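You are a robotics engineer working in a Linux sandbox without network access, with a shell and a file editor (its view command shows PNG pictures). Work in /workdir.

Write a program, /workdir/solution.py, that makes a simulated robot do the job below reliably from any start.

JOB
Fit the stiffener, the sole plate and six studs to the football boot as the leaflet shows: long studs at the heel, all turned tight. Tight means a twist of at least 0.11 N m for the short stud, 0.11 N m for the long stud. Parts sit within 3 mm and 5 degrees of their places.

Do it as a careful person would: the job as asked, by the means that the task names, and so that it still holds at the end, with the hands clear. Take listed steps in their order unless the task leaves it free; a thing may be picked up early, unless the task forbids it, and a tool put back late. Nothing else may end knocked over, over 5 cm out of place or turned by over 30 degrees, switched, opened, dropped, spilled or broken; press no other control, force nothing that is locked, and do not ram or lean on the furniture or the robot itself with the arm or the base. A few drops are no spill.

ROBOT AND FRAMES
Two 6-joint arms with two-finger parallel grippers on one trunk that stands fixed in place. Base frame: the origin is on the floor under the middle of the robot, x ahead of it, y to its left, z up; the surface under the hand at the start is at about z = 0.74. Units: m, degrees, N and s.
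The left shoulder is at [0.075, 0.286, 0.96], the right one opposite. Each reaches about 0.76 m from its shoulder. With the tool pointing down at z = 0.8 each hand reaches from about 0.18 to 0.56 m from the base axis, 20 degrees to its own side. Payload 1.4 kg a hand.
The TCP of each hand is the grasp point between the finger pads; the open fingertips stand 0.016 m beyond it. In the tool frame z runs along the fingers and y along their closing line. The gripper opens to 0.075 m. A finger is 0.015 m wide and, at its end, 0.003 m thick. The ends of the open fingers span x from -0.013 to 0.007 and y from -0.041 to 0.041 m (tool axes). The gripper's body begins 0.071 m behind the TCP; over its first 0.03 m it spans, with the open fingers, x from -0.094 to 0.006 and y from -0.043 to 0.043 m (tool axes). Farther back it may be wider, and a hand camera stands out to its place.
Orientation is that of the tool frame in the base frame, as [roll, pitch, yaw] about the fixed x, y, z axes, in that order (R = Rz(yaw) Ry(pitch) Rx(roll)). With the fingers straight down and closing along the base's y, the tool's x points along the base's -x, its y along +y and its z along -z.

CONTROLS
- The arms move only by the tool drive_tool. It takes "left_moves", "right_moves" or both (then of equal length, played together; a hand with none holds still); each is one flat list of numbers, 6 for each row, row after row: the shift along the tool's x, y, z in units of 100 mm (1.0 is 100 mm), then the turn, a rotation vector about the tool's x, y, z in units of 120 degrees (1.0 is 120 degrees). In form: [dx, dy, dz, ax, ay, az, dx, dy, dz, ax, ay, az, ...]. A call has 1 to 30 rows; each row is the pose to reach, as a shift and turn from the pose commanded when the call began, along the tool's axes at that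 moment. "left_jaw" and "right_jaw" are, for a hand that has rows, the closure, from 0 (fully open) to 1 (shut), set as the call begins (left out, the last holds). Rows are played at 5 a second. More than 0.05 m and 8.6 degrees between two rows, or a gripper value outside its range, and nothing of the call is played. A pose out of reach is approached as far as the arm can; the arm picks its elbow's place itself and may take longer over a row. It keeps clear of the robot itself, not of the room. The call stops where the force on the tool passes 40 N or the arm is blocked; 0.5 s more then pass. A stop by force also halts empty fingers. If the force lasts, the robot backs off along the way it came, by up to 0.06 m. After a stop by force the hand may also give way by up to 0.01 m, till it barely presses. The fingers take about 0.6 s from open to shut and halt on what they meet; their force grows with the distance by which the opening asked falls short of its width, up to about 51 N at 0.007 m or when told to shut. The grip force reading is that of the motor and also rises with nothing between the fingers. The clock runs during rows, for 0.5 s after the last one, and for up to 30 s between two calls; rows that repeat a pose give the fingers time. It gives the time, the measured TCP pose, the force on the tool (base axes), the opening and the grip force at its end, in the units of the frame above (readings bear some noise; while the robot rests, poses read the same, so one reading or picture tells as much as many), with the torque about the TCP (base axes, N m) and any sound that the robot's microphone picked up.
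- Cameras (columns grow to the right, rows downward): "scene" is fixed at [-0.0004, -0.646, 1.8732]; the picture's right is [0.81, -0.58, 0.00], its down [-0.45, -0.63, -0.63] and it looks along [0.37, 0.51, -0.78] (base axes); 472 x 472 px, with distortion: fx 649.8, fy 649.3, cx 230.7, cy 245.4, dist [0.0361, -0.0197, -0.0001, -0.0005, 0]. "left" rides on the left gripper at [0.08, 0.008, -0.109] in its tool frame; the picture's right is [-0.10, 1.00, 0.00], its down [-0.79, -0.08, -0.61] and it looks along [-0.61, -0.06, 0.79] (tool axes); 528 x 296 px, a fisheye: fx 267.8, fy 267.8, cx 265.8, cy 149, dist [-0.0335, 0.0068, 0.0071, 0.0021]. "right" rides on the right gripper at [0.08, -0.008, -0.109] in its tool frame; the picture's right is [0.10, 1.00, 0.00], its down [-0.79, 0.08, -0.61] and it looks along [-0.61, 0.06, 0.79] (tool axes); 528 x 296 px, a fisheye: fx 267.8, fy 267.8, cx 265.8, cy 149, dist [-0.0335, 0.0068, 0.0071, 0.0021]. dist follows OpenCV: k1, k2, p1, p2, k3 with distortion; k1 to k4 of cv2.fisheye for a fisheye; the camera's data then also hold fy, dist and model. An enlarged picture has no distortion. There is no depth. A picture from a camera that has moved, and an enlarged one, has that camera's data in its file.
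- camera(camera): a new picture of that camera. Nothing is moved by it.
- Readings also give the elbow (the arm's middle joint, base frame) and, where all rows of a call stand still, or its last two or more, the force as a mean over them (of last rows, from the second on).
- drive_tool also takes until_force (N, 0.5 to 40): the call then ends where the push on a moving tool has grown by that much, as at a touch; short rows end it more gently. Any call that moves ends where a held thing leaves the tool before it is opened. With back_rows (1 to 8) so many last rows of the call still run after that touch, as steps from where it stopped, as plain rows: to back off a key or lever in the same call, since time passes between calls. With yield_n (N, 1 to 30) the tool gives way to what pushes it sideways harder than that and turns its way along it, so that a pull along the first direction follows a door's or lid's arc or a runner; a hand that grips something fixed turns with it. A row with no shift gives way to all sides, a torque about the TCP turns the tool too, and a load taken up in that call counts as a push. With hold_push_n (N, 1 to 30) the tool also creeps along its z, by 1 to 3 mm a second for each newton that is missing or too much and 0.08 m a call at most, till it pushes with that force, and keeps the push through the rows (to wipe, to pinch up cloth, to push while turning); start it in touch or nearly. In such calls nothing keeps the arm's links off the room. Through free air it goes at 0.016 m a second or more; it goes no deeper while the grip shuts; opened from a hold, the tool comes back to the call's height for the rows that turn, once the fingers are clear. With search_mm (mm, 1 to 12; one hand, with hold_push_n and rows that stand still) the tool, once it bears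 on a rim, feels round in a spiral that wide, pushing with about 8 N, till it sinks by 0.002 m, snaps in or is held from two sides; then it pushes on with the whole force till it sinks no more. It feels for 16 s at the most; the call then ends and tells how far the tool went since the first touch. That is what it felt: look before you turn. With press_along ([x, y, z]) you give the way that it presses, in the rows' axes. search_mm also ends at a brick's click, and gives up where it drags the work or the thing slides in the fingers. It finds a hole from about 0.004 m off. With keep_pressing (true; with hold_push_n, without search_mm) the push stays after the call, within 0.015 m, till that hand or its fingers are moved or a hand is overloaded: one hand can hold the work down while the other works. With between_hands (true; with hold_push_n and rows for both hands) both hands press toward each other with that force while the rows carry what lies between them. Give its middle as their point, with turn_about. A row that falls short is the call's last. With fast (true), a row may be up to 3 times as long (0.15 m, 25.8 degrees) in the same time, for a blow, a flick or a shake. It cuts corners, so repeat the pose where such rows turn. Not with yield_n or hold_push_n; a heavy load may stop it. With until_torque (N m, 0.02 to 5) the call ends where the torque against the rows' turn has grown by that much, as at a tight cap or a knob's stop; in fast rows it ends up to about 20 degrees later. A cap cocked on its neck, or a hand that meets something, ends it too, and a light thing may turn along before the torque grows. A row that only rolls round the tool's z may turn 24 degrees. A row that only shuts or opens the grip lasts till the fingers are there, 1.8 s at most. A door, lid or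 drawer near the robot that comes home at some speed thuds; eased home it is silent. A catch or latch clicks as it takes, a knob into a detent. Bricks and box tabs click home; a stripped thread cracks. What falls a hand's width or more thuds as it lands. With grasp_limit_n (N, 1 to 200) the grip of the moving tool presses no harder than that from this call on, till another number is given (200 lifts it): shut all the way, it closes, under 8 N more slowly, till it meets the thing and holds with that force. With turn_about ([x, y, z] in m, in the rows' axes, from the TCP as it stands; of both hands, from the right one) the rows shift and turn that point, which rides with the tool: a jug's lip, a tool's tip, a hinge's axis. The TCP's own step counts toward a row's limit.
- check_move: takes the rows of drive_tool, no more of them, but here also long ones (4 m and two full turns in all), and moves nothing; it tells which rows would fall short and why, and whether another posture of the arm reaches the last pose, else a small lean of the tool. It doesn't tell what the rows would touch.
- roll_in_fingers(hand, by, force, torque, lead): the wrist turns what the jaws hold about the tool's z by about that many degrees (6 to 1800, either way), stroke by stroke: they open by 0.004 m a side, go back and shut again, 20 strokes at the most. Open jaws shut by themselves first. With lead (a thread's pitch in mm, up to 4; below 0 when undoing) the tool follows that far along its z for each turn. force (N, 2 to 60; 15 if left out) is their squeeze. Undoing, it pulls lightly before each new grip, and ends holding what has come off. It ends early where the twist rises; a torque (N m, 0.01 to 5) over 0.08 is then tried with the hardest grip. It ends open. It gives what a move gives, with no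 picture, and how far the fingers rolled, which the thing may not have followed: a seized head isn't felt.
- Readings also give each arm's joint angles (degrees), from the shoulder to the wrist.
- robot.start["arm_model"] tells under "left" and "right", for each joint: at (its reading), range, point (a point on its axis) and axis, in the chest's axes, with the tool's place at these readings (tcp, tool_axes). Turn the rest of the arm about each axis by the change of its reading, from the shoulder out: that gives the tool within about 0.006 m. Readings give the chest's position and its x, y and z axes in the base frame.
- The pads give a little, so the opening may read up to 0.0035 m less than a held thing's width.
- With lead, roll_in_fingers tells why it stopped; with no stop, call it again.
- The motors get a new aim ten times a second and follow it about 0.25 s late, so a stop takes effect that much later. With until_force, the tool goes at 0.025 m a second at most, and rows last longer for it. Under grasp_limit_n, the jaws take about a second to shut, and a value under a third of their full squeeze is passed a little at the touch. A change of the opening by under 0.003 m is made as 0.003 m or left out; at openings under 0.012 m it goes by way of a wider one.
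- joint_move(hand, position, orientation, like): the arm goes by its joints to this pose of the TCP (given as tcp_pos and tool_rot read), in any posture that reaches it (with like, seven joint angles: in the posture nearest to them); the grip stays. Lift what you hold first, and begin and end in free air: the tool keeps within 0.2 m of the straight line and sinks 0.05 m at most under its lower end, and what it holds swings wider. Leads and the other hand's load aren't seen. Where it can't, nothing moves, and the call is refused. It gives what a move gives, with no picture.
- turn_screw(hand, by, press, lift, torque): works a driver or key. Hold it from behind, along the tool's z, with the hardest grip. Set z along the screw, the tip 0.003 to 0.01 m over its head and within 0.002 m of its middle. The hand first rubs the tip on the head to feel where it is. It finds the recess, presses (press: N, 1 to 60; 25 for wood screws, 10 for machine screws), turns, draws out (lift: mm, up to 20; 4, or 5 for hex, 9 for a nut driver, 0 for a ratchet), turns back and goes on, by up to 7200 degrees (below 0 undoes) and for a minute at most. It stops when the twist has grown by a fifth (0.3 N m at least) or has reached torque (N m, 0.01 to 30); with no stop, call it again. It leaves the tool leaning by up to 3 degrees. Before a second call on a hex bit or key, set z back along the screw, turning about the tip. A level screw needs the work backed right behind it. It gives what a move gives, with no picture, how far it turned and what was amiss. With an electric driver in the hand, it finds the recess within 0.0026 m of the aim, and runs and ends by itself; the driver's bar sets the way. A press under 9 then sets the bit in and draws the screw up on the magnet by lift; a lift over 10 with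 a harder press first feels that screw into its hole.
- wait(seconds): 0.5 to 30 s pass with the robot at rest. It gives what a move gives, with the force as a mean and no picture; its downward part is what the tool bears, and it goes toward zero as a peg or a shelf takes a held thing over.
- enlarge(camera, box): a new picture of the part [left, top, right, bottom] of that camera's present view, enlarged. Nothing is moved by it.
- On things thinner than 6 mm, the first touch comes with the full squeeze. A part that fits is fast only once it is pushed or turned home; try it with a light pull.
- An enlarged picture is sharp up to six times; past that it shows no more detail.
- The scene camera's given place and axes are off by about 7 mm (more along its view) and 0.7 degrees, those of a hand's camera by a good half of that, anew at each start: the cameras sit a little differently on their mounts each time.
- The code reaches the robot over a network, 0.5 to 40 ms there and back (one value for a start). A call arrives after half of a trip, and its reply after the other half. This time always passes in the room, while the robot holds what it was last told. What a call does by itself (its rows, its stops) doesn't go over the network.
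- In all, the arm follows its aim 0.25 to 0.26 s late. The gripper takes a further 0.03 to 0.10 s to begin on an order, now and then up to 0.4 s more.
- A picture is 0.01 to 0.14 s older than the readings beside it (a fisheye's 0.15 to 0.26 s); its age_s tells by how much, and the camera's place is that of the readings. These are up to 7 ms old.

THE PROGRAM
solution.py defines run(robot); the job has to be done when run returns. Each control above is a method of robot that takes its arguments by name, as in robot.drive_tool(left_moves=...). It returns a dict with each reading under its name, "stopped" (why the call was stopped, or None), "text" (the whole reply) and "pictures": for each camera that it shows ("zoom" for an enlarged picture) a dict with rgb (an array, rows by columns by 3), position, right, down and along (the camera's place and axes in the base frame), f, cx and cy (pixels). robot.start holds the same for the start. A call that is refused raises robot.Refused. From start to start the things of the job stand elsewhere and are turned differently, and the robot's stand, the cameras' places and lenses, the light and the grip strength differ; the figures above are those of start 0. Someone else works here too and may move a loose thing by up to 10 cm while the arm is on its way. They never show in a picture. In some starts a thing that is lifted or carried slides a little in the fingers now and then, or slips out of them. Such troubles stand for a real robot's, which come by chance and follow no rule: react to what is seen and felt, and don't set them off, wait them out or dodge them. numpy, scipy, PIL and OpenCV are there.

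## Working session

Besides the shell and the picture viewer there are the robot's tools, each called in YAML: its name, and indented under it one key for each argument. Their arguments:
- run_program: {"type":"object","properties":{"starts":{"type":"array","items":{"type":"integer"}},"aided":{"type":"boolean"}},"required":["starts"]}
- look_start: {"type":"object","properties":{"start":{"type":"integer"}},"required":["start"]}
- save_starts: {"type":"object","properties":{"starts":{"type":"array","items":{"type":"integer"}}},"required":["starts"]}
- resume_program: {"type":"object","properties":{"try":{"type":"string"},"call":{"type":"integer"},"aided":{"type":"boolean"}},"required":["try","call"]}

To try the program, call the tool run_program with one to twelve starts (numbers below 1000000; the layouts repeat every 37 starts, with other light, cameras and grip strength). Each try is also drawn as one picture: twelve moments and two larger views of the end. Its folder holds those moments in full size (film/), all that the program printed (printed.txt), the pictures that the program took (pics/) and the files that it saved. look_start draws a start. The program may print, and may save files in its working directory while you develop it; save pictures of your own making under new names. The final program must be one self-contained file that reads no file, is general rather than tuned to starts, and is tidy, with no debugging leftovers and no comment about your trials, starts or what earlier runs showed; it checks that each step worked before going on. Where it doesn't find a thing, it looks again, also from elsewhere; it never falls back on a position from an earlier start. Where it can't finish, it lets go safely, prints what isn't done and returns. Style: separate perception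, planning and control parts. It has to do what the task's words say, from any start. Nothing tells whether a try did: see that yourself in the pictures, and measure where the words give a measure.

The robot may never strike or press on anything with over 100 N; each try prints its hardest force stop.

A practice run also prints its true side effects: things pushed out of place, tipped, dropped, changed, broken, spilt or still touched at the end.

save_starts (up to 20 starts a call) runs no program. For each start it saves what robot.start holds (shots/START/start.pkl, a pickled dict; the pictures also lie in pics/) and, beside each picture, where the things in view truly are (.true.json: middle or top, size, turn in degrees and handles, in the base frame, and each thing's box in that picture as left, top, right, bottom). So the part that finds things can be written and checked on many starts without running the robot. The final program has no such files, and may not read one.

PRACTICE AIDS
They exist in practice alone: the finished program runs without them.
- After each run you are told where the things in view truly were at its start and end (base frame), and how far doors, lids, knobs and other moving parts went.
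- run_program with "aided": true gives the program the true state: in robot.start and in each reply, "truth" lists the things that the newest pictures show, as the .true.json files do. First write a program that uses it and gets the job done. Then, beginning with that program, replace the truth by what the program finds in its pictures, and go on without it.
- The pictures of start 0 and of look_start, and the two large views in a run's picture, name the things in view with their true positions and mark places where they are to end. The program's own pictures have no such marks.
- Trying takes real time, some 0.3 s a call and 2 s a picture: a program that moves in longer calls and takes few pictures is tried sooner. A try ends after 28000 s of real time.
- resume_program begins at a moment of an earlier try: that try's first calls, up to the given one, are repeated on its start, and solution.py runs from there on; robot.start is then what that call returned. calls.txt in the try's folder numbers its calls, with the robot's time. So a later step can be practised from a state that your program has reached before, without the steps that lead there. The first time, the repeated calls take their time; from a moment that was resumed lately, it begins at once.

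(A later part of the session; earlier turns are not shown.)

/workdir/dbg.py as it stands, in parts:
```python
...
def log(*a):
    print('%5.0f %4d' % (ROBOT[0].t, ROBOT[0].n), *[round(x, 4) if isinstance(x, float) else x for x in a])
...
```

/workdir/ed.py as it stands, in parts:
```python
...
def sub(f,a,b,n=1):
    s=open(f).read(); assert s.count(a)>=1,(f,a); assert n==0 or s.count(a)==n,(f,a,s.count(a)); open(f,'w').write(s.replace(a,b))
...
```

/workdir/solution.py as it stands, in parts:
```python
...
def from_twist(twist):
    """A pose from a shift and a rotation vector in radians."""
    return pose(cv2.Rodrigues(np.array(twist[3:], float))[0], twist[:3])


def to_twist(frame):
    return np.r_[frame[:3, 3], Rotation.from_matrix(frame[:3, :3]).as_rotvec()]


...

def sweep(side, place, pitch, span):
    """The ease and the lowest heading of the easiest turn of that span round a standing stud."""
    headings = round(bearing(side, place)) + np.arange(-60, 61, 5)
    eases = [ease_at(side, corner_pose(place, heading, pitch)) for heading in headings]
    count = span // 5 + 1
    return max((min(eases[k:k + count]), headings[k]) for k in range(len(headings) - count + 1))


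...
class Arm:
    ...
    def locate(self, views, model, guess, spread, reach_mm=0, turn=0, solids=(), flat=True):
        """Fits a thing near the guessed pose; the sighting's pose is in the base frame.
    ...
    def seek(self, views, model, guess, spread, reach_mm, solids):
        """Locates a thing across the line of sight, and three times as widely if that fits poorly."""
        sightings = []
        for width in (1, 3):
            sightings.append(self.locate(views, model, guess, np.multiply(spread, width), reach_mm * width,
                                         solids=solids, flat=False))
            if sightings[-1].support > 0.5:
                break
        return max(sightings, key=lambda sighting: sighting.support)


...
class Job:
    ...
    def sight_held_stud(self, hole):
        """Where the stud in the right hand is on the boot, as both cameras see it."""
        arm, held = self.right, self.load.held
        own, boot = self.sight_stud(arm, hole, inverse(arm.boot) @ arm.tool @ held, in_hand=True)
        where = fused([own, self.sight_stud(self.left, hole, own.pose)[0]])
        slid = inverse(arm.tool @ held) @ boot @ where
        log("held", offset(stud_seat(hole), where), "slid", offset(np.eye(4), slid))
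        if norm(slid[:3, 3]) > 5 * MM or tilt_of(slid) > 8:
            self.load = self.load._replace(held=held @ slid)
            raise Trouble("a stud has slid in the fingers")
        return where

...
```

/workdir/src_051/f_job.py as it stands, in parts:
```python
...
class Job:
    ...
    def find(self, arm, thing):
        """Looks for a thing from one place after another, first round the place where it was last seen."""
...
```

View /workdir/v/m331.png

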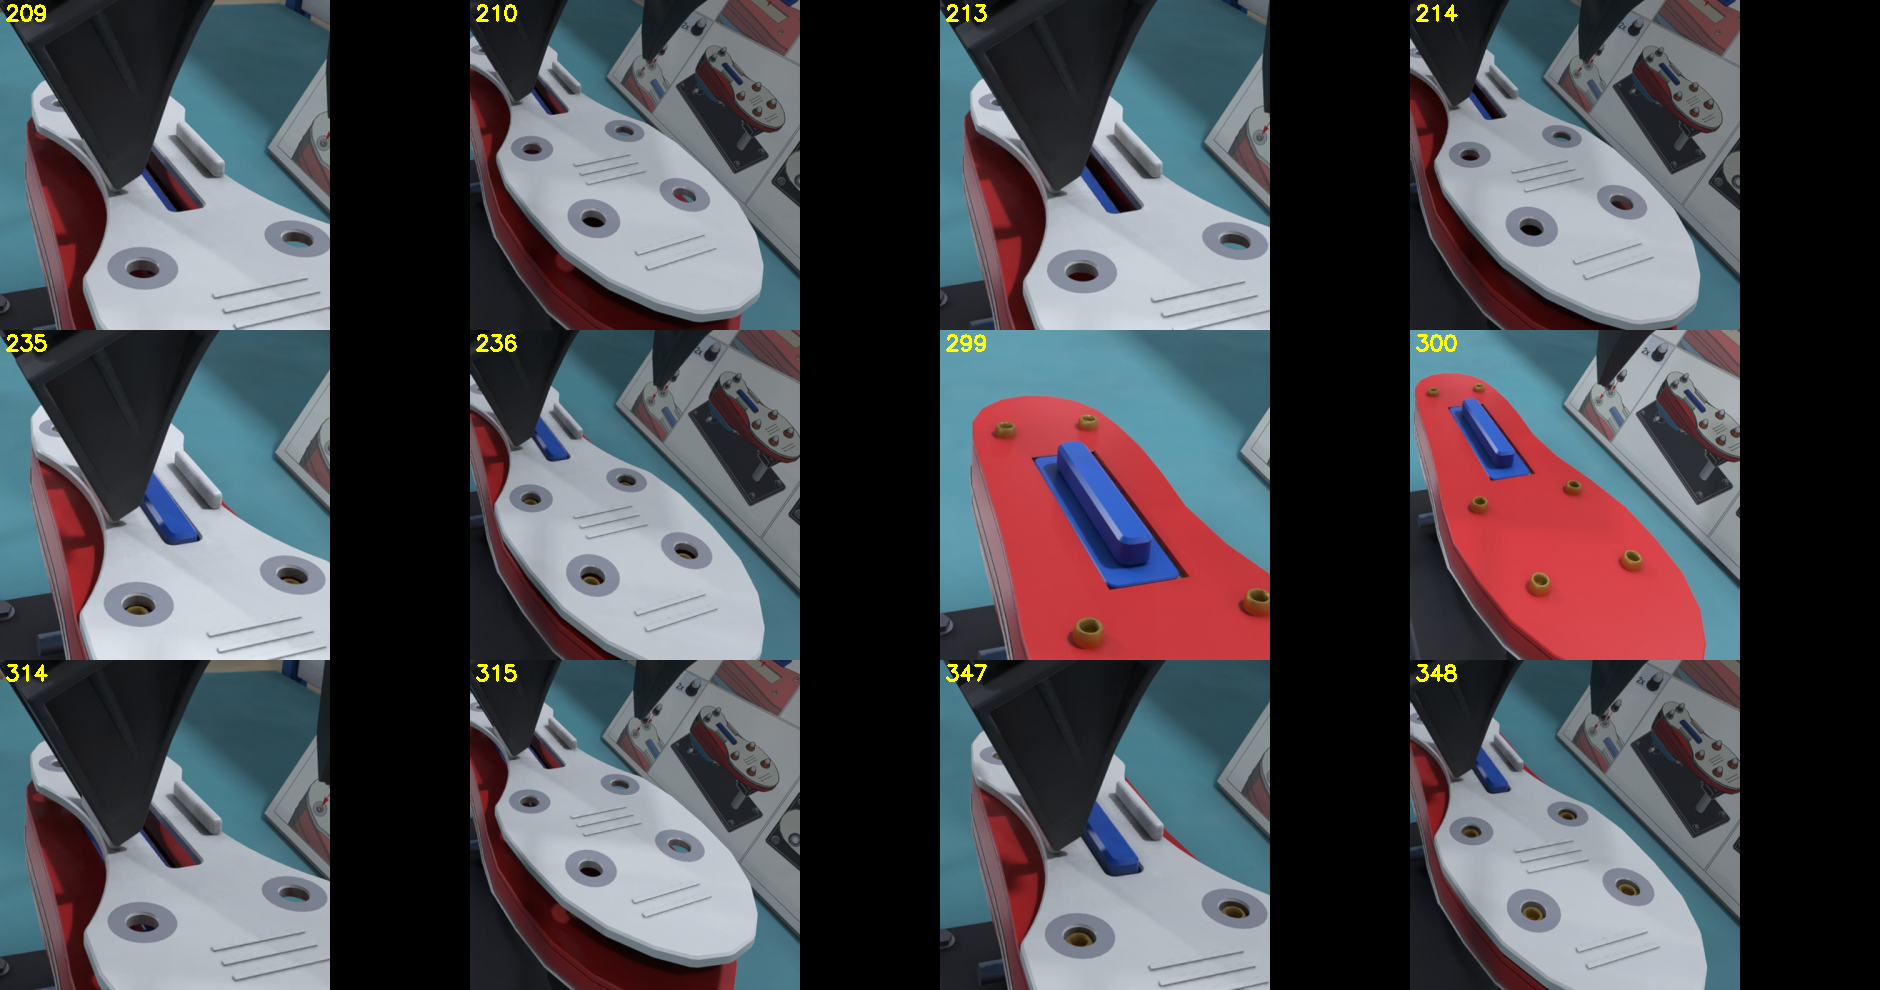

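```bash
cd /workdir && cat > an53.py <<'E'
import re,glob,sys
for f in sum((sorted(glob.glob('runs/%s_*/log.txt' % r)) for r in sys.argv[1:]), []):
    s=open(f).read()
    if 'CHECKPOINT step3' not in s: continue
    s=s[s.find('CHECKPOINT step2'):s.find('CHECKPOINT step3')]
    L=re.findall(r' (lay|pressed|let go) ?(\(.*\))?\n',s)
    out=[]; n=0
    for i,(k,v) in enumerate(L):
        if k=='pressed': out.append('n%d %s -> %s'%(n,L[i-1][1],L[i+1][1])); n=-1
        else: n+=1
    print(f[5:-8],' ;; '.join(out))
E
python an53.py 051 053
```

```text
051_start109 n2 (1.1 2.6 15.0 | 1.0 -0.7 0.3) -> (0.4 0.6 0.1 | 0.0 0.0 0.2)
051_start112 n5 (0.7 2.1 13.4 | 1.3 -0.9 0.3) -> (-0.6 0.1 0.1 | 0.0 0.0 0.3)
051_start119 n1 (1.2 2.3 17.3 | 2.8 -0.5 0.4) -> (0.5 0.8 5.4 | 1.7 0.2 0.4) ;; n3 (1.4 1.9 15.7 | 0.5 -0.7 0.0) -> (0.0 -0.9 0.9 | -0.8 0.1 0.1)
051_start124 n2 (1.7 1.7 14.7 | 0.6 -0.1 -0.4) -> (0.4 -0.2 1.9 | -0.6 0.7 -0.3) ;; n2 (1.1 1.6 13.6 | 1.3 -0.9 0.1) -> (0.1 0.3 0.0 | -0.0 0.0 0.2)
051_start125 n1 (1.4 1.3 14.6 | 2.0 -1.0 0.1) -> (0.1 -0.7 0.8 | 0.7 -0.1 0.0)
051_start146 n6 (2.3 0.2 13.4 | 0.7 -0.8 -0.4) -> (1.0 -0.6 0.3 | 0.0 0.0 -0.2)
051_start183 n3 (1.6 2.3 15.7 | 1.8 -0.8 -0.2) -> (0.3 0.1 0.3 | 0.2 0.0 -0.0)
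051_start205 n2 (1.5 1.6 14.1 | 1.2 -0.8 0.2) -> (0.2 -0.2 0.1 | -0.0 0.1 0.2)
051_start242 n1 (0.7 2.1 15.1 | 1.0 -0.8 0.2) -> (-0.4 -0.0 0.2 | -0.0 0.0 -0.1)
053_start304 n1 (0.9 1.7 14.4 | 1.8 -1.0 0.2) -> (-0.6 -0.1 0.6 | 0.6 -0.1 0.3)
053_start309 n2 (1.5 2.0 15.0 | 1.7 -0.8 0.2) -> (0.0 0.1 0.3 | 0.3 0.0 0.2)
053_start331 n2 (1.6 1.2 14.0 | 1.4 -1.0 -0.3) -> (0.0 -0.5 0.3 | 0.2 -0.1 -0.3)
053_start400 n5 (1.4 1.6 15.9 | 1.7 -1.4 0.1) -> (-0.3 -1.0 1.4 | 0.4 -0.4 -0.0) ;; n2 (1.4 1.8 15.0 | 1.4 -1.1 0.0) -> (-0.5 -0.7 0.4 | 0.1 -0.1 -0.2)
053_start401 n1 (2.0 1.8 15.6 | 1.4 -0.8 0.0) -> (0.8 -0.4 0.1 | 0.1 0.0 0.1)
053_start402 n4 (2.1 2.0 15.2 | 1.3 -1.3 0.3) -> (0.5 -0.3 0.8 | 0.2 -0.2 0.4)
053_start403 n4 (0.9 1.5 14.7 | 2.0 -0.6 -0.3) -> (0.1 -0.3 0.4 | 0.3 0.0 -0.4)
053_start404 n3 (1.6 1.6 13.2 | 0.6 -0.4 -0.2) -> (1.0 -0.4 0.3 | -0.0 0.0 -0.0)
053_start405 n4 (1.9 2.2 15.1 | 1.0 -0.4 0.1) -> (1.0 0.3 0.5 | 0.0 0.1 0.1)
053_start406 n2 (1.5 1.4 14.4 | 2.0 -0.8 -0.1) -> (0.5 0.1 0.3 | 0.4 -0.0 -0.2)
053_start407 n3 (1.4 2.0 15.4 | 1.2 -1.0 -0.2) -> (0.0 -0.1 0.2 | -0.0 -0.0 -0.1)
053_start408 n1 (1.0 1.8 15.3 | 1.9 -1.0 0.4) -> (-0.4 -0.2 0.8 | 0.5 -0.1 0.4)
```

```bash
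cd /workdir && cat ed.py | head -20 && python - <<'E'
from ed import *
sub(C, '''        """Locates a thing across the line of sight, and three times as widely if that fits poorly."""
        sightings = []
        for width in (1, 3):
            sightings.append(self.locate(views, model, guess, np.multiply(spread, width), reach_mm * width,
                                         solids=solids, flat=False))
            if sightings[-1].support > 0.5:
                break
        return max(sightings, key=lambda sighting: sighting.support)
''', '''        """Locates a thing across the line of sight; a poor fit gives way to a clearly better one farther off."""
        near = self.locate(views, model, guess, spread, reach_mm, solids=solids, flat=False)
        if near.support > 0.5:
            return near
        far = self.locate(views, model, guess, np.multiply(spread, 3), 3 * reach_mm, solids=solids, flat=False)
        return far if far.support > near.support + 0.2 else near
''')
sub(D, '''def sweep(side, place, pitch, span):''', '''def between_pads(change):
    """That change of a held stud's pose without the turns that the pads on its flats rule out."""
    return from_twist(to_twist(change) * [1, 1, 1, 0, 1, 0])


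def sweep(side, place, pitch, span):''')
sub(J, 'held=held @ slid)', 'held=held @ between_pads(slid))')
E
python mkfinal.py && cp solution.py final_054.py && diff final_052.py final_054.py
```

```text
P,D,C,J,S='src/c_perception.py','src/d_planning.py','src/e_control.py','src/f_job.py','src/b_shapes.py'
def sub(f,a,b,n=1):
    s=open(f).read(); assert s.count(a)>=1,(f,a); assert n==0 or s.count(a)==n,(f,a,s.count(a)); open(f,'w').write(s.replace(a,b))
def between(f,a,b,new):
    s=open(f).read(); i=s.index(a); k=s.index(b,i); open(f,'w').write(s[:i]+new+s[k:])
undefined set()
unused top set()
unused in Solid []
unused in View []
unused in Trouble []
unused in Calibration []
unused in Stopped []
unused in Arm []
unused in Wrench []
unused in Job []
unused attrs set()
long [] lines 1990
1033a1034,1038
> def between_pads(change):
>     """That change of a held stud's pose without the turns that the pads on its flats rule out."""
>     return from_twist(to_twist(change) * [1, 1, 1, 0, 1, 0])
> 
> 
1380,1387c1385,1390
<         """Locates a thing across the line of sight, and three times as widely if that fits poorly."""
<         sightings = []
<         for width in (1, 3):
<             sightings.append(self.locate(views, model, guess, np.multiply(spread, width), reach_mm * width,
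<                                          solids=solids, flat=False))
<             if sightings[-1].support > 0.5:
<                 break
<         return max(sightings, key=lambda sighting: sighting.support)
---
>         """Locates a thing across the line of sight; a poor fit gives way to a clearly better one farther off."""
>         near = self.locate(views, model, guess, spread, reach_mm, solids=solids, flat=False)
>         if near.support > 0.5:
>             return near
>         far = self.locate(views, model, guess, np.multiply(spread, 3), 3 * reach_mm, solids=solids, flat=False)
>         return far if far.support > near.support + 0.2 else near
1820c1823
<             self.load = self.load._replace(held=held @ slid)
---
>             self.load = self.load._replace(held=held @ between_pads(slid))
```

run_program:
  starts: [310,311,312,313,314,315,317,318,319,320,321,353]

```text
start 310: the program ran to its end; ended at 2372 s after 971 calls; force stops 0; side effects: none; picture: runs/054_start310/film.png
truly, at the start (base frame, m): stiffener middle [0.646, 0.278, 0.746], turned -72.0 degrees; sole plate middle [0.375, 0.227, 0.746], turned -104.0 degrees; short stud middle [0.43, -0.244, 0.763], turned -87.0 degrees; short stud middle [0.435, -0.344, 0.763], turned -87.0 degrees; short stud middle [0.48, -0.242, 0.763], turned -87.0 degrees; short stud middle [0.483, -0.292, 0.763], turned -87.0 degrees; long stud middle [0.433, -0.294, 0.765], turned -87.0 degrees; long stud middle [0.485, -0.342, 0.765], turned -87.0 degrees; stud block middle [0.458, -0.293, 0.749], turned -87.0 degrees
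truly, at the end (base frame, m): stiffener middle [0.53, 0.032, 0.869], turned -90.0 degrees; sole plate middle [0.531, -0.001, 0.871], turned -90.0 degrees; short stud middle [0.557, -0.088, 0.875], turned 89.0 degrees; short stud middle [0.558, -0.034, 0.875], turned 83.0 degrees; short stud middle [0.502, -0.034, 0.875], turned 83.0 degrees; short stud middle [0.51, -0.088, 0.875], turned 75.0 degrees; long stud middle [0.549, 0.1, 0.877], turned 90.0 degrees; long stud middle [0.511, 0.1, 0.877], turned 90.0 degrees; stud block middle [0.457, -0.293, 0.749], turned -87.0 degrees
All parts are fitted and tight.

start 311: the program ran to its end; ended at 2350 s after 981 calls; force stops 0; side effects: none; picture: runs/054_start311/film.png
truly, at the start (base frame, m): stiffener middle [0.63, 0.25, 0.746], turned -114.0 degrees; sole plate middle [0.397, 0.293, 0.746], turned -64.0 degrees; short stud middle [0.371, -0.135, 0.763], turned -69.0 degrees; short stud middle [0.406, -0.229, 0.763], turned -69.0 degrees; short stud middle [0.418, -0.118, 0.763], turned -69.0 degrees; short stud middle [0.435, -0.165, 0.763], turned -69.0 degrees; long stud middle [0.388, -0.182, 0.765], turned -69.0 degrees; long stud middle [0.453, -0.211, 0.765], turned -69.0 degrees; stud block middle [0.412, -0.173, 0.749], turned -69.0 degrees
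truly, at the end (base frame, m): stiffener middle [0.53, 0.032, 0.869], turned 90.0 degrees; sole plate middle [0.53, -0.001, 0.871], turned -90.0 degrees; short stud middle [0.557, -0.088, 0.875], turned 30.0 degrees; short stud middle [0.558, -0.034, 0.875], turned 79.0 degrees; short stud middle [0.502, -0.034, 0.875], turned 80.0 degrees; short stud middle [0.51, -0.088, 0.875], turned 81.0 degrees; long stud middle [0.549, 0.1, 0.877], turned 86.0 degrees; long stud middle [0.511, 0.1, 0.877], turned 92.0 degrees; stud block middle [0.411, -0.174, 0.749], turned -69.0 degrees
Trouble: the stiffener has left its seat.
All parts are fitted and tight.

start 312: the program ran to its end; ended at 2389 s after 997 calls; force stops 0; side effects: none; picture: runs/054_start312/film.png
truly, at the start (base frame, m): stiffener middle [0.671, 0.322, 0.746], turned -74.0 degrees; sole plate middle [0.375, 0.257, 0.746], turned -79.0 degrees; short stud middle [0.335, -0.134, 0.763], turned -56.0 degrees; short stud middle [0.391, -0.217, 0.763], turned -56.0 degrees; short stud middle [0.377, -0.106, 0.763], turned -56.0 degrees; short stud middle [0.404, -0.147, 0.763], turned -56.0 degrees; long stud middle [0.363, -0.175, 0.765], turned -56.0 degrees; long stud middle [0.432, -0.189, 0.765], turned -56.0 degrees; stud block middle [0.384, -0.161, 0.749], turned -56.0 degrees
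truly, at the end (base frame, m): stiffener middle [0.53, 0.032, 0.869], turned -90.0 degrees; sole plate middle [0.531, 0.0, 0.871], turned -90.0 degrees; short stud middle [0.557, -0.088, 0.875], turned 87.0 degrees; short stud middle [0.558, -0.034, 0.875], turned 83.0 degrees; short stud middle [0.51, -0.088, 0.875], turned 72.0 degrees; short stud middle [0.502, -0.034, 0.875], turned 80.0 degrees; long stud middle [0.549, 0.1, 0.877], turned 148.0 degrees; long stud middle [0.511, 0.1, 0.877], turned 90.0 degrees; stud block middle [0.383, -0.161, 0.749], turned -56.0 degrees
Trouble: the sole plate has slid far in the fingers.
Trouble: the sole plate has slid far in the fingers.
Trouble: the left camera doesn't see the sole plate where it should be.
All parts are fitted and tight.

start 313: the program ran to its end; ended at 2334 s after 949 calls; force stops 0; side effects: none; picture: runs/054_start313/film.png
truly, at the start (base frame, m): stiffener middle [0.7, 0.251, 0.746], turned -114.0 degrees; sole plate middle [0.478, 0.3, 0.746], turned -102.0 degrees; short stud middle [0.484, -0.209, 0.763], turned -90.0 degrees; short stud middle [0.485, -0.309, 0.763], turned -90.0 degrees; short stud middle [0.534, -0.208, 0.763], turned -90.0 degrees; short stud middle [0.535, -0.258, 0.763], turned -90.0 degrees; long stud middle [0.485, -0.259, 0.765], turned -90.0 degrees; long stud middle [0.535, -0.308, 0.765], turned -90.0 degrees
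truly, at the end (base frame, m): stiffener middle [0.53, 0.032, 0.869], turned 90.0 degrees; sole plate middle [0.53, 0.0, 0.871], turned -90.0 degrees; short stud middle [0.558, -0.034, 0.875], turned 21.0 degrees; short stud middle [0.557, -0.088, 0.875], turned 89.0 degrees; short stud middle [0.502, -0.034, 0.875], turned 20.0 degrees; short stud middle [0.51, -0.088, 0.875], turned 79.0 degrees; long stud middle [0.549, 0.1, 0.877], turned 87.0 degrees; long stud middle [0.511, 0.1, 0.877], turned 91.0 degrees; stud block middle [0.509, -0.258, 0.749], turned -89.0 degrees
All parts are fitted and tight.

start 314: the program ran to its end; ended at 2353 s after 959 calls; force stops 0; side effects: none; picture: runs/054_start314/film.png
truly, at the start (base frame, m): stiffener middle [0.6, 0.3, 0.746], turned -96.0 degrees; sole plate middle [0.462, 0.28, 0.746], turned -115.0 degrees; short stud middle [0.43, -0.282, 0.763], turned -56.0 degrees; short stud middle [0.485, -0.365, 0.763], turned -56.0 degrees; short stud middle [0.471, -0.254, 0.763], turned -56.0 degrees; short stud middle [0.499, -0.296, 0.763], turned -56.0 degrees; long stud middle [0.457, -0.323, 0.765], turned -56.0 degrees; long stud middle [0.527, -0.337, 0.765], turned -56.0 degrees; stud block middle [0.478, -0.309, 0.749], turned -56.0 degrees
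truly, at the end (base frame, m): stiffener middle [0.53, 0.031, 0.869], turned 90.0 degrees; sole plate middle [0.53, 0.0, 0.871], turned -90.0 degrees; short stud middle [0.557, -0.088, 0.875], turned 147.0 degrees; short stud middle [0.51, -0.088, 0.875], turned 135.0 degrees; short stud middle [0.558, -0.034, 0.875], turned 147.0 degrees; short stud middle [0.502, -0.034, 0.875], turned 145.0 degrees; long stud middle [0.549, 0.1, 0.877], turned 146.0 degrees; long stud middle [0.511, 0.1, 0.877], turned 145.0 degrees; stud block middle [0.477, -0.31, 0.749], turned -56.0 degrees
All parts are fitted and tight.

start 315: the program ran to its end; ended at 2271 s after 903 calls; force stops 0; side effects: none; picture: runs/054_start315/film.png
truly, at the start (base frame, m): stiffener middle [0.597, 0.203, 0.746], turned -78.0 degrees; sole plate middle [0.426, 0.332, 0.746], turned -109.0 degrees; short stud middle [0.371, -0.141, 0.763], turned -76.0 degrees; short stud middle [0.396, -0.237, 0.763], turned -76.0 degrees; short stud middle [0.42, -0.128, 0.763], turned -76.0 degrees; short stud middle [0.432, -0.177, 0.763], turned -76.0 degrees; long stud middle [0.384, -0.189, 0.765], turned -76.0 degrees; long stud middle [0.444, -0.225, 0.765], turned -76.0 degrees; stud block middle [0.408, -0.183, 0.749], turned -76.0 degrees
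truly, at the end (base frame, m): stiffener middle [0.53, 0.032, 0.869], turned -90.0 degrees; sole plate middle [0.53, -0.001, 0.871], turned -90.0 degrees; short stud middle [0.558, -0.034, 0.875], turned 27.0 degrees; short stud middle [0.557, -0.088, 0.875], turned 89.0 degrees; short stud middle [0.502, -0.034, 0.875], turned 81.0 degrees; short stud middle [0.51, -0.088, 0.875], turned 78.0 degrees; long stud middle [0.549, 0.1, 0.877], turned 93.0 degrees; long stud middle [0.511, 0.1, 0.877], turned 92.0 degrees; stud block middle [0.407, -0.183, 0.749], turned -76.0 degrees
All parts are fitted and tight.

start 317: the program ran to its end; ended at 2408 s after 1005 calls; force stops 0; side effects: none; picture: runs/054_start317/film.png
truly, at the start (base frame, m): stiffener middle [0.563, 0.313, 0.746], turned -108.0 degrees; sole plate middle [0.432, 0.203, 0.746], turned -103.0 degrees; short stud middle [0.368, -0.184, 0.763], turned -63.0 degrees; short stud middle [0.414, -0.273, 0.763], turned -63.0 degrees; short stud middle [0.413, -0.161, 0.763], turned -63.0 degrees; short stud middle [0.436, -0.206, 0.763], turned -63.0 degrees; long stud middle [0.391, -0.229, 0.765], turned -63.0 degrees; long stud middle [0.459, -0.25, 0.765], turned -63.0 degrees; stud block middle [0.413, -0.217, 0.749], turned -63.0 degrees
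truly, at the end (base frame, m): stiffener middle [0.53, 0.031, 0.869], turned 90.0 degrees; sole plate middle [0.53, -0.001, 0.871], turned -90.0 degrees; short stud middle [0.557, -0.088, 0.875], turned 86.0 degrees; short stud middle [0.558, -0.034, 0.875], turned 144.0 degrees; short stud middle [0.51, -0.088, 0.875], turned 73.0 degrees; short stud middle [0.502, -0.034, 0.875], turned 83.0 degrees; long stud middle [0.549, 0.1, 0.877], turned 87.0 degrees; long stud middle [0.511, 0.1, 0.877], turned 90.0 degrees; stud block middle [0.412, -0.218, 0.749], turned -63.0 degrees
Trouble: the stiffener has left its seat.
Trouble: the left arm was stopped (stopped in row 6 (left hand): the held thing left the tool; the commanded pose is now the measured one).
All parts are fitted and tight.

start 318: the program ran to its end; ended at 2348 s after 944 calls; force stops 0; side effects: none; picture: runs/054_start318/film.png
truly, at the start (base frame, m): stiffener middle [0.648, 0.287, 0.746], turned -105.0 degrees; sole plate middle [0.492, 0.318, 0.746], turned -80.0 degrees; short stud middle [0.409, -0.267, 0.763], turned -60.0 degrees; short stud middle [0.459, -0.354, 0.763], turned -60.0 degrees; short stud middle [0.452, -0.242, 0.763], turned -60.0 degrees; short stud middle [0.477, -0.285, 0.763], turned -60.0 degrees; long stud middle [0.434, -0.31, 0.765], turned -60.0 degrees; long stud middle [0.503, -0.328, 0.765], turned -60.0 degrees; stud block middle [0.456, -0.298, 0.749], turned -60.0 degrees
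truly, at the end (base frame, m): stiffener middle [0.53, 0.031, 0.869], turned 90.0 degrees; sole plate middle [0.53, 0.0, 0.871], turned -90.0 degrees; short stud middle [0.557, -0.088, 0.875], turned 89.0 degrees; short stud middle [0.51, -0.088, 0.875], turned 141.0 degrees; short stud middle [0.558, -0.034, 0.875], turned 78.0 degrees; short stud middle [0.502, -0.034, 0.875], turned 142.0 degrees; long stud middle [0.549, 0.1, 0.877], turned 147.0 degrees; long stud middle [0.511, 0.1, 0.877], turned 150.0 degrees; stud block middle [0.455, -0.297, 0.749], turned -60.0 degrees
All parts are fitted and tight.

start 319: the program ran to its end; ended at 2451 s after 1036 calls; force stops 0; side effects: none; picture: runs/054_start319/film.png
truly, at the start (base frame, m): stiffener middle [0.642, 0.217, 0.746], turned -72.0 degrees; sole plate middle [0.424, 0.234, 0.746], turned -114.0 degrees; short stud middle [0.489, -0.255, 0.763], turned -81.0 degrees; short stud middle [0.504, -0.354, 0.763], turned -81.0 degrees; short stud middle [0.538, -0.248, 0.763], turned -81.0 degrees; short stud middle [0.546, -0.297, 0.763], turned -81.0 degrees; long stud middle [0.496, -0.305, 0.765], turned -81.0 degrees; long stud middle [0.553, -0.347, 0.765], turned -81.0 degrees
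truly, at the end (base frame, m): stiffener middle [0.53, 0.031, 0.869], turned -90.0 degrees; sole plate middle [0.53, -0.001, 0.871], turned -90.0 degrees; short stud middle [0.557, -0.088, 0.875], turned 89.0 degrees; short stud middle [0.558, -0.034, 0.875], turned 81.0 degrees; short stud middle [0.51, -0.088, 0.875], turned 77.0 degrees; short stud middle [0.502, -0.034, 0.875], turned 80.0 degrees; long stud middle [0.549, 0.1, 0.877], turned 85.0 degrees; long stud middle [0.511, 0.1, 0.877], turned 92.0 degrees; stud block middle [0.52, -0.301, 0.749], turned -81.0 degrees
Trouble: the fingers have lost the stud.
All parts are fitted and tight.

start 320: the program ran to its end; ended at 2391 s after 976 calls; force stops 0; side effects: none; picture: runs/054_start320/film.png
truly, at the start (base frame, m): stiffener middle [0.699, 0.304, 0.746], turned -117.0 degrees; sole plate middle [0.458, 0.272, 0.746], turned -103.0 degrees; short stud middle [0.439, -0.26, 0.763], turned -58.0 degrees; short stud middle [0.492, -0.345, 0.763], turned -58.0 degrees; short stud middle [0.481, -0.234, 0.763], turned -58.0 degrees; short stud middle [0.508, -0.276, 0.763], turned -58.0 degrees; long stud middle [0.465, -0.303, 0.765], turned -58.0 degrees; long stud middle [0.534, -0.318, 0.765], turned -58.0 degrees; stud block middle [0.487, -0.289, 0.749], turned -58.0 degrees
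truly, at the end (base frame, m): stiffener middle [0.53, 0.031, 0.869], turned 90.0 degrees; sole plate middle [0.53, -0.001, 0.871], turned -90.0 degrees; short stud middle [0.557, -0.088, 0.875], turned 133.0 degrees; short stud middle [0.51, -0.088, 0.875], turned 134.0 degrees; short stud middle [0.558, -0.034, 0.875], turned 137.0 degrees; short stud middle [0.502, -0.034, 0.875], turned 138.0 degrees; long stud middle [0.549, 0.1, 0.877], turned 147.0 degrees; long stud middle [0.511, 0.1, 0.877], turned 143.0 degrees; stud block middle [0.485, -0.29, 0.749], turned -58.0 degrees
All parts are fitted and tight.

start 321: the program ran to its end; ended at 2305 s after 915 calls; force stops 0; side effects: none; picture: runs/054_start321/film.png
truly, at the start (base frame, m): stiffener middle [0.736, 0.27, 0.746], turned -101.0 degrees; sole plate middle [0.506, 0.331, 0.746], turned -89.0 degrees; short stud middle [0.509, -0.222, 0.763], turned -70.0 degrees; short stud middle [0.544, -0.316, 0.763], turned -70.0 degrees; short stud middle [0.556, -0.205, 0.763], turned -70.0 degrees; short stud middle [0.573, -0.252, 0.763], turned -70.0 degrees; long stud middle [0.526, -0.269, 0.765], turned -70.0 degrees; long stud middle [0.591, -0.299, 0.765], turned -70.0 degrees
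truly, at the end (base frame, m): stiffener middle [0.53, 0.032, 0.869], turned 90.0 degrees; sole plate middle [0.531, -0.001, 0.871], turned -90.0 degrees; short stud middle [0.557, -0.088, 0.875], turned 88.0 degrees; short stud middle [0.558, -0.034, 0.875], turned 81.0 degrees; short stud middle [0.51, -0.088, 0.875], turned 12.0 degrees; short stud middle [0.502, -0.034, 0.875], turned 81.0 degrees; long stud middle [0.549, 0.1, 0.877], turned 86.0 degrees; long stud middle [0.511, 0.1, 0.877], turned 83.0 degrees; stud block middle [0.549, -0.261, 0.749], turned -70.0 degrees
All parts are fitted and tight.

start 353: the program ran to its end; ended at 2503 s after 1050 calls; force stops 0; side effects: none; picture: runs/054_start353/film.png
truly, at the start (base frame, m): stiffener middle [0.597, 0.186, 0.746], turned -106.0 degrees; sole plate middle [0.452, 0.31, 0.746], turned -68.0 degrees; short stud middle [0.421, -0.276, 0.763], turned -60.0 degrees; short stud middle [0.471, -0.362, 0.763], turned -60.0 degrees; short stud middle [0.464, -0.25, 0.763], turned -60.0 degrees; short stud middle [0.489, -0.294, 0.763], turned -60.0 degrees; long stud middle [0.446, -0.319, 0.765], turned -60.0 degrees; long stud middle [0.515, -0.337, 0.765], turned -60.0 degrees; stud block middle [0.468, -0.306, 0.749], turned -60.0 degrees
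truly, at the end (base frame, m): stiffener middle [0.53, 0.032, 0.869], turned -90.0 degrees; sole plate middle [0.53, 0.001, 0.871], turned -90.0 degrees; short stud middle [0.557, -0.088, 0.875], turned 149.0 degrees; short stud middle [0.51, -0.088, 0.875], turned 132.0 degrees; short stud middle [0.558, -0.034, 0.875], turned 141.0 degrees; short stud middle [0.502, -0.034, 0.875], turned 144.0 degrees; long stud middle [0.549, 0.1, 0.877], turned 86.0 degrees; long stud middle [0.511, 0.1, 0.877], turned 145.0 degrees; stud block middle [0.467, -0.306, 0.749], turned -60.0 degrees
All parts are fitted and tight.
```

```bash
cd /workdir && cat > mon2.py <<'E'
import cv2, numpy as np, sys, glob
d=sys.argv[1]; ims=[]
for n in sys.argv[2:]:
    im=cv2.imread(glob.glob(f'runs/{d}/pics/{int(n):03d}_*.png')[0])[::-1,::-1]
    s=min(470/im.shape[1],330/im.shape[0]); im=cv2.resize(im,None,fx=s,fy=s,interpolation=cv2.INTER_AREA)
    c=np.zeros((330,470,3),np.uint8); c[:im.shape[0],:im.shape[1]]=im
    cv2.putText(c,str(n),(5,20),0,0.7,(0,255,255),2); ims.append(c)
while len(ims)%4: ims.append(ims[0]*0)
cv2.imwrite('v/m.png',np.vstack([np.hstack(ims[i:i+4]) for i in range(0,len(ims),4)]))
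E
for s in 312 317 319; do ls runs/054_start$s/pics | grep -v json | sort -n | sed 's/_zoom.png//; s/.png//' | tr '\n' ' ' | cut -c200-1500; echo; grep -E "camera|joint_move" runs/054_start$s/calls.txt | awk '{printf "%s(%s)%s ", $1,$2,substr($4,1,1)}'; echo; echo; done
```

```text
 073 074 076 077 079 080 083 084 086 087 091_left 092 095 105 108 112 116 117 120 128 129 130 131 134 135 136 137 142 143 144 145 148_left 149 150 152 153 159 160 164 165 169 170 173 174 177 178 184 185 204_left 205_left 206 207 210 211 212 213 214 215 221_left 222_left 223 224 227 228 231 232 236 237 241 242 245 246 250 251 257 258 262 263 267 268 270_right 271 272 274 275 276 279 280 284 285 292 294 295 298 299 305 306 309 310 325 329 347 365 382 404 407 408 409 411 412 414 415 421 423 424 431 432 438 439 444 445 451 452 466 473 490 506 523 544 546 547 548 550 551 556 557 563 564 571 573 574 578 579 581 582 595 603 619 635 651 677 679 680 681 683 684 689 690 694 695 701 703 704 708 709 711 712 726 732 748 764 779 804 806 807 808 810 811 817 818 825 827 828 834 835 841 842 855 864 880 896 911 936 938 939 940 942 943 950 951 954 955 961 963 964 970 971 977 978 991 1000 1015 1031 1047 1067 

6(9.1)c 44(44.7)c 79(77.7)c 127(136.2)c 177(202.3)c 178(202.4)c 193(215.9)c 194(216.1)c 238(266.8)c 283(315.4)j 284(316.1)j 350(597.0)j 351(597.7)j 411(680.0)j 412(680.7)j 481(960.8)j 482(961.5)j 533(1021.4)j 534(1022.1)j 603(1300.8)j 604(1301.5)j 658(1366.3)j 659(1367.0)j 727(1649.1)j 728(1649.8)j 783(1731.6)j 784(1732.4)j 855(2012.0)j 856(2012.7)j 915(2092.3)j 916(2093.1)j 987(2373.9)j 988(2374.6)j 

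 073 074 076 077 080 081 083 084 087 088 092_left 093 096 106 111 115 118 119 123 132 133 134 135 142 143 144 145 148 149 150 151 156 157 158 159 167_left 168 170 179 183 187 191 192 194 202 203 204 205 208 209 210 211 216 217 218 219 221_left 222 223 225 226 233 234 237 238 252_left 253_left 254 255 257 258 264 265 270 271 274 275 278 279 282 283 290 291 298 299 302 303 307 308 310_right 311 312 315 316 317 319 320 322 323 330 332 333 338 339 350 359 376 394 411 433 435 436 437 439 440 444 445 453 455 456 462 463 468 469 476 477 483 484 494 504 520 537 553 574 576 577 578 580 581 586 587 590 591 598 600 601 603 604 608 609 619 625 641 657 673 699 701 702 703 706 707 714 715 721 723 724 730 731 737 738 748 755 770 786 802 823 825 826 827 829 830 836 837 843 845 846 852 853 856 857 867 875 891 907 922 947 949 950 951 953 954 959 960 966 968 969 975 976 983 984 989 990 1000 1009 1024 1040 1056 1076 

6(9.6)c 44(45.2)c 79(78.5)c 142(168.4)c 191(234.8)c 210(254.3)j 211(255.0)j 219(269.3)c 220(269.4)c 274(333.5)c 376(658.8)j 377(659.5)j 509(1026.6)j 510(1027.3)j 624(1356.6)j 625(1357.3)j 748(1706.9)j 749(1707.6)j 865(2039.1)j 866(2039.8)j 995(2393.2)j 996(2393.9)j 

 075 076 078 079 081 082 085 086 088 089 093_left 095_left 100_left 101 104 114 122 125 129 130 132 141 142 143 144 151 152 153 154 156 157 158 159 161 162 163 164 167 168 169 170 175 176 177 178 180_left 181 183 185 186 190 191 195 196 199 200 203 204 212 213 220 221 223 224 227 228 232 233 236_right 237 238 240 241 242 244 245 253 254 262 263 267 268 275 277 278 281 282 289 290 298 299 303 304 311 312 318 319 330 340 358 375 393 415 417 418 419 421 422 429 430 436 437 444 446 447 457 475 482 498 514 531 557 559_right 560 561 563 564 565 567 568 575 576 582 584 585 591 592 598 599 606 607 617 623 639 655 671 693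 695 696 697 699 700 705 706 713 715 716 720 721 731 738 754 770 785 810 812 813 814 816 817 825 826 833 835 836 842 843 846 847 853 854 858 859 869 877 893 909 924 950 952 953 954 956 957 962 963 970 971 974 975 982 985 986 992 993 999 1000 1002 1003 1009 1010 1016 1017 1023 1024 1034 1040 1056 1071 1087 1106 

6(8.1)c 44(44.4)j 46(45.7)c 81(78.6)c 83(80.1)c 85(83.0)j 87(84.3)c 157(163.1)c 207(219.4)c 360(612.5)j 361(613.2)j 417(691.8)j 418(692.5)j 489(972.9)j 490(973.6)j 504(993.9)c 623(1341.6)j 624(1342.3)j 733(1672.4)j 734(1673.1)j 868(2040.7)j 869(2041.5)j 1027(2437.8)j 1028(2438.5)j 
```

```bash
cd /workdir && python mon2.py 054_start312 173 174 177 184 185 204 205 206 210 214 221 222
```

```text
(no output)
```

View /workdir/v/m.png

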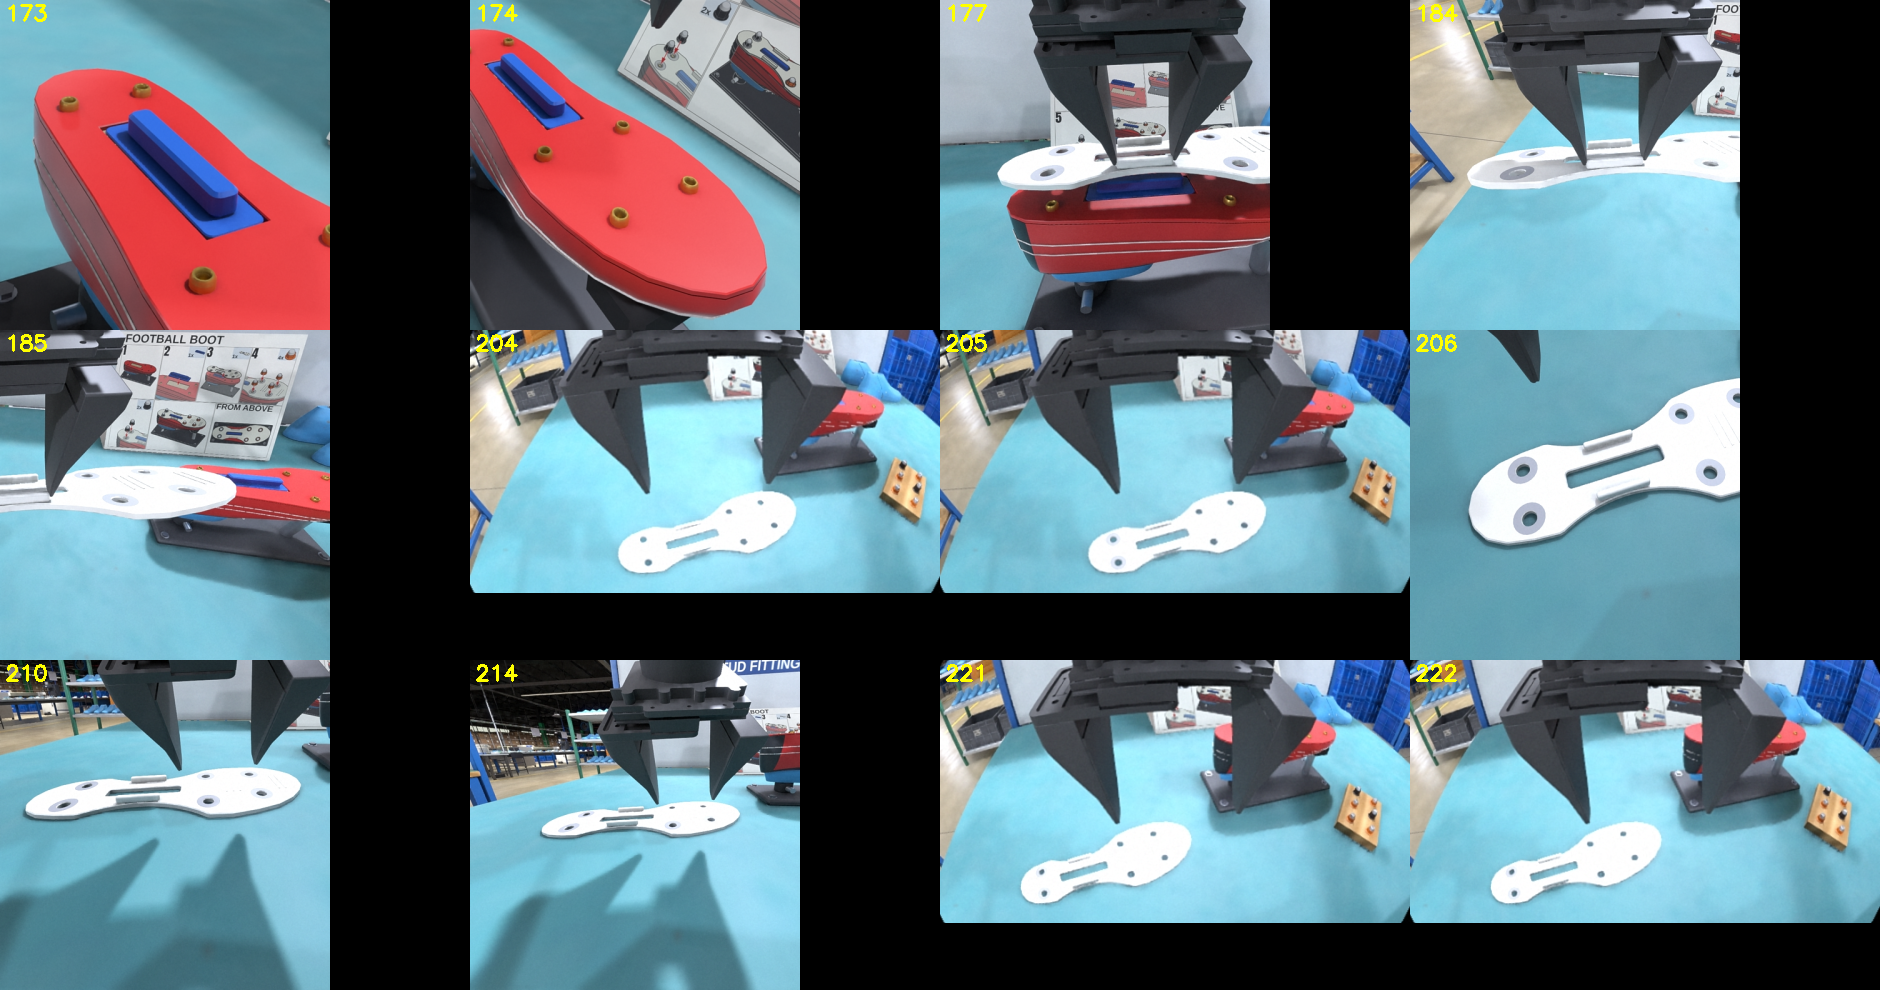

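```bash
cd /workdir && python mon2.py 054_start319 93 95 100 101 437 444 446 447 457 475 482 498 && cp v/m.png v/m2.png
```

```text
(no output)
```

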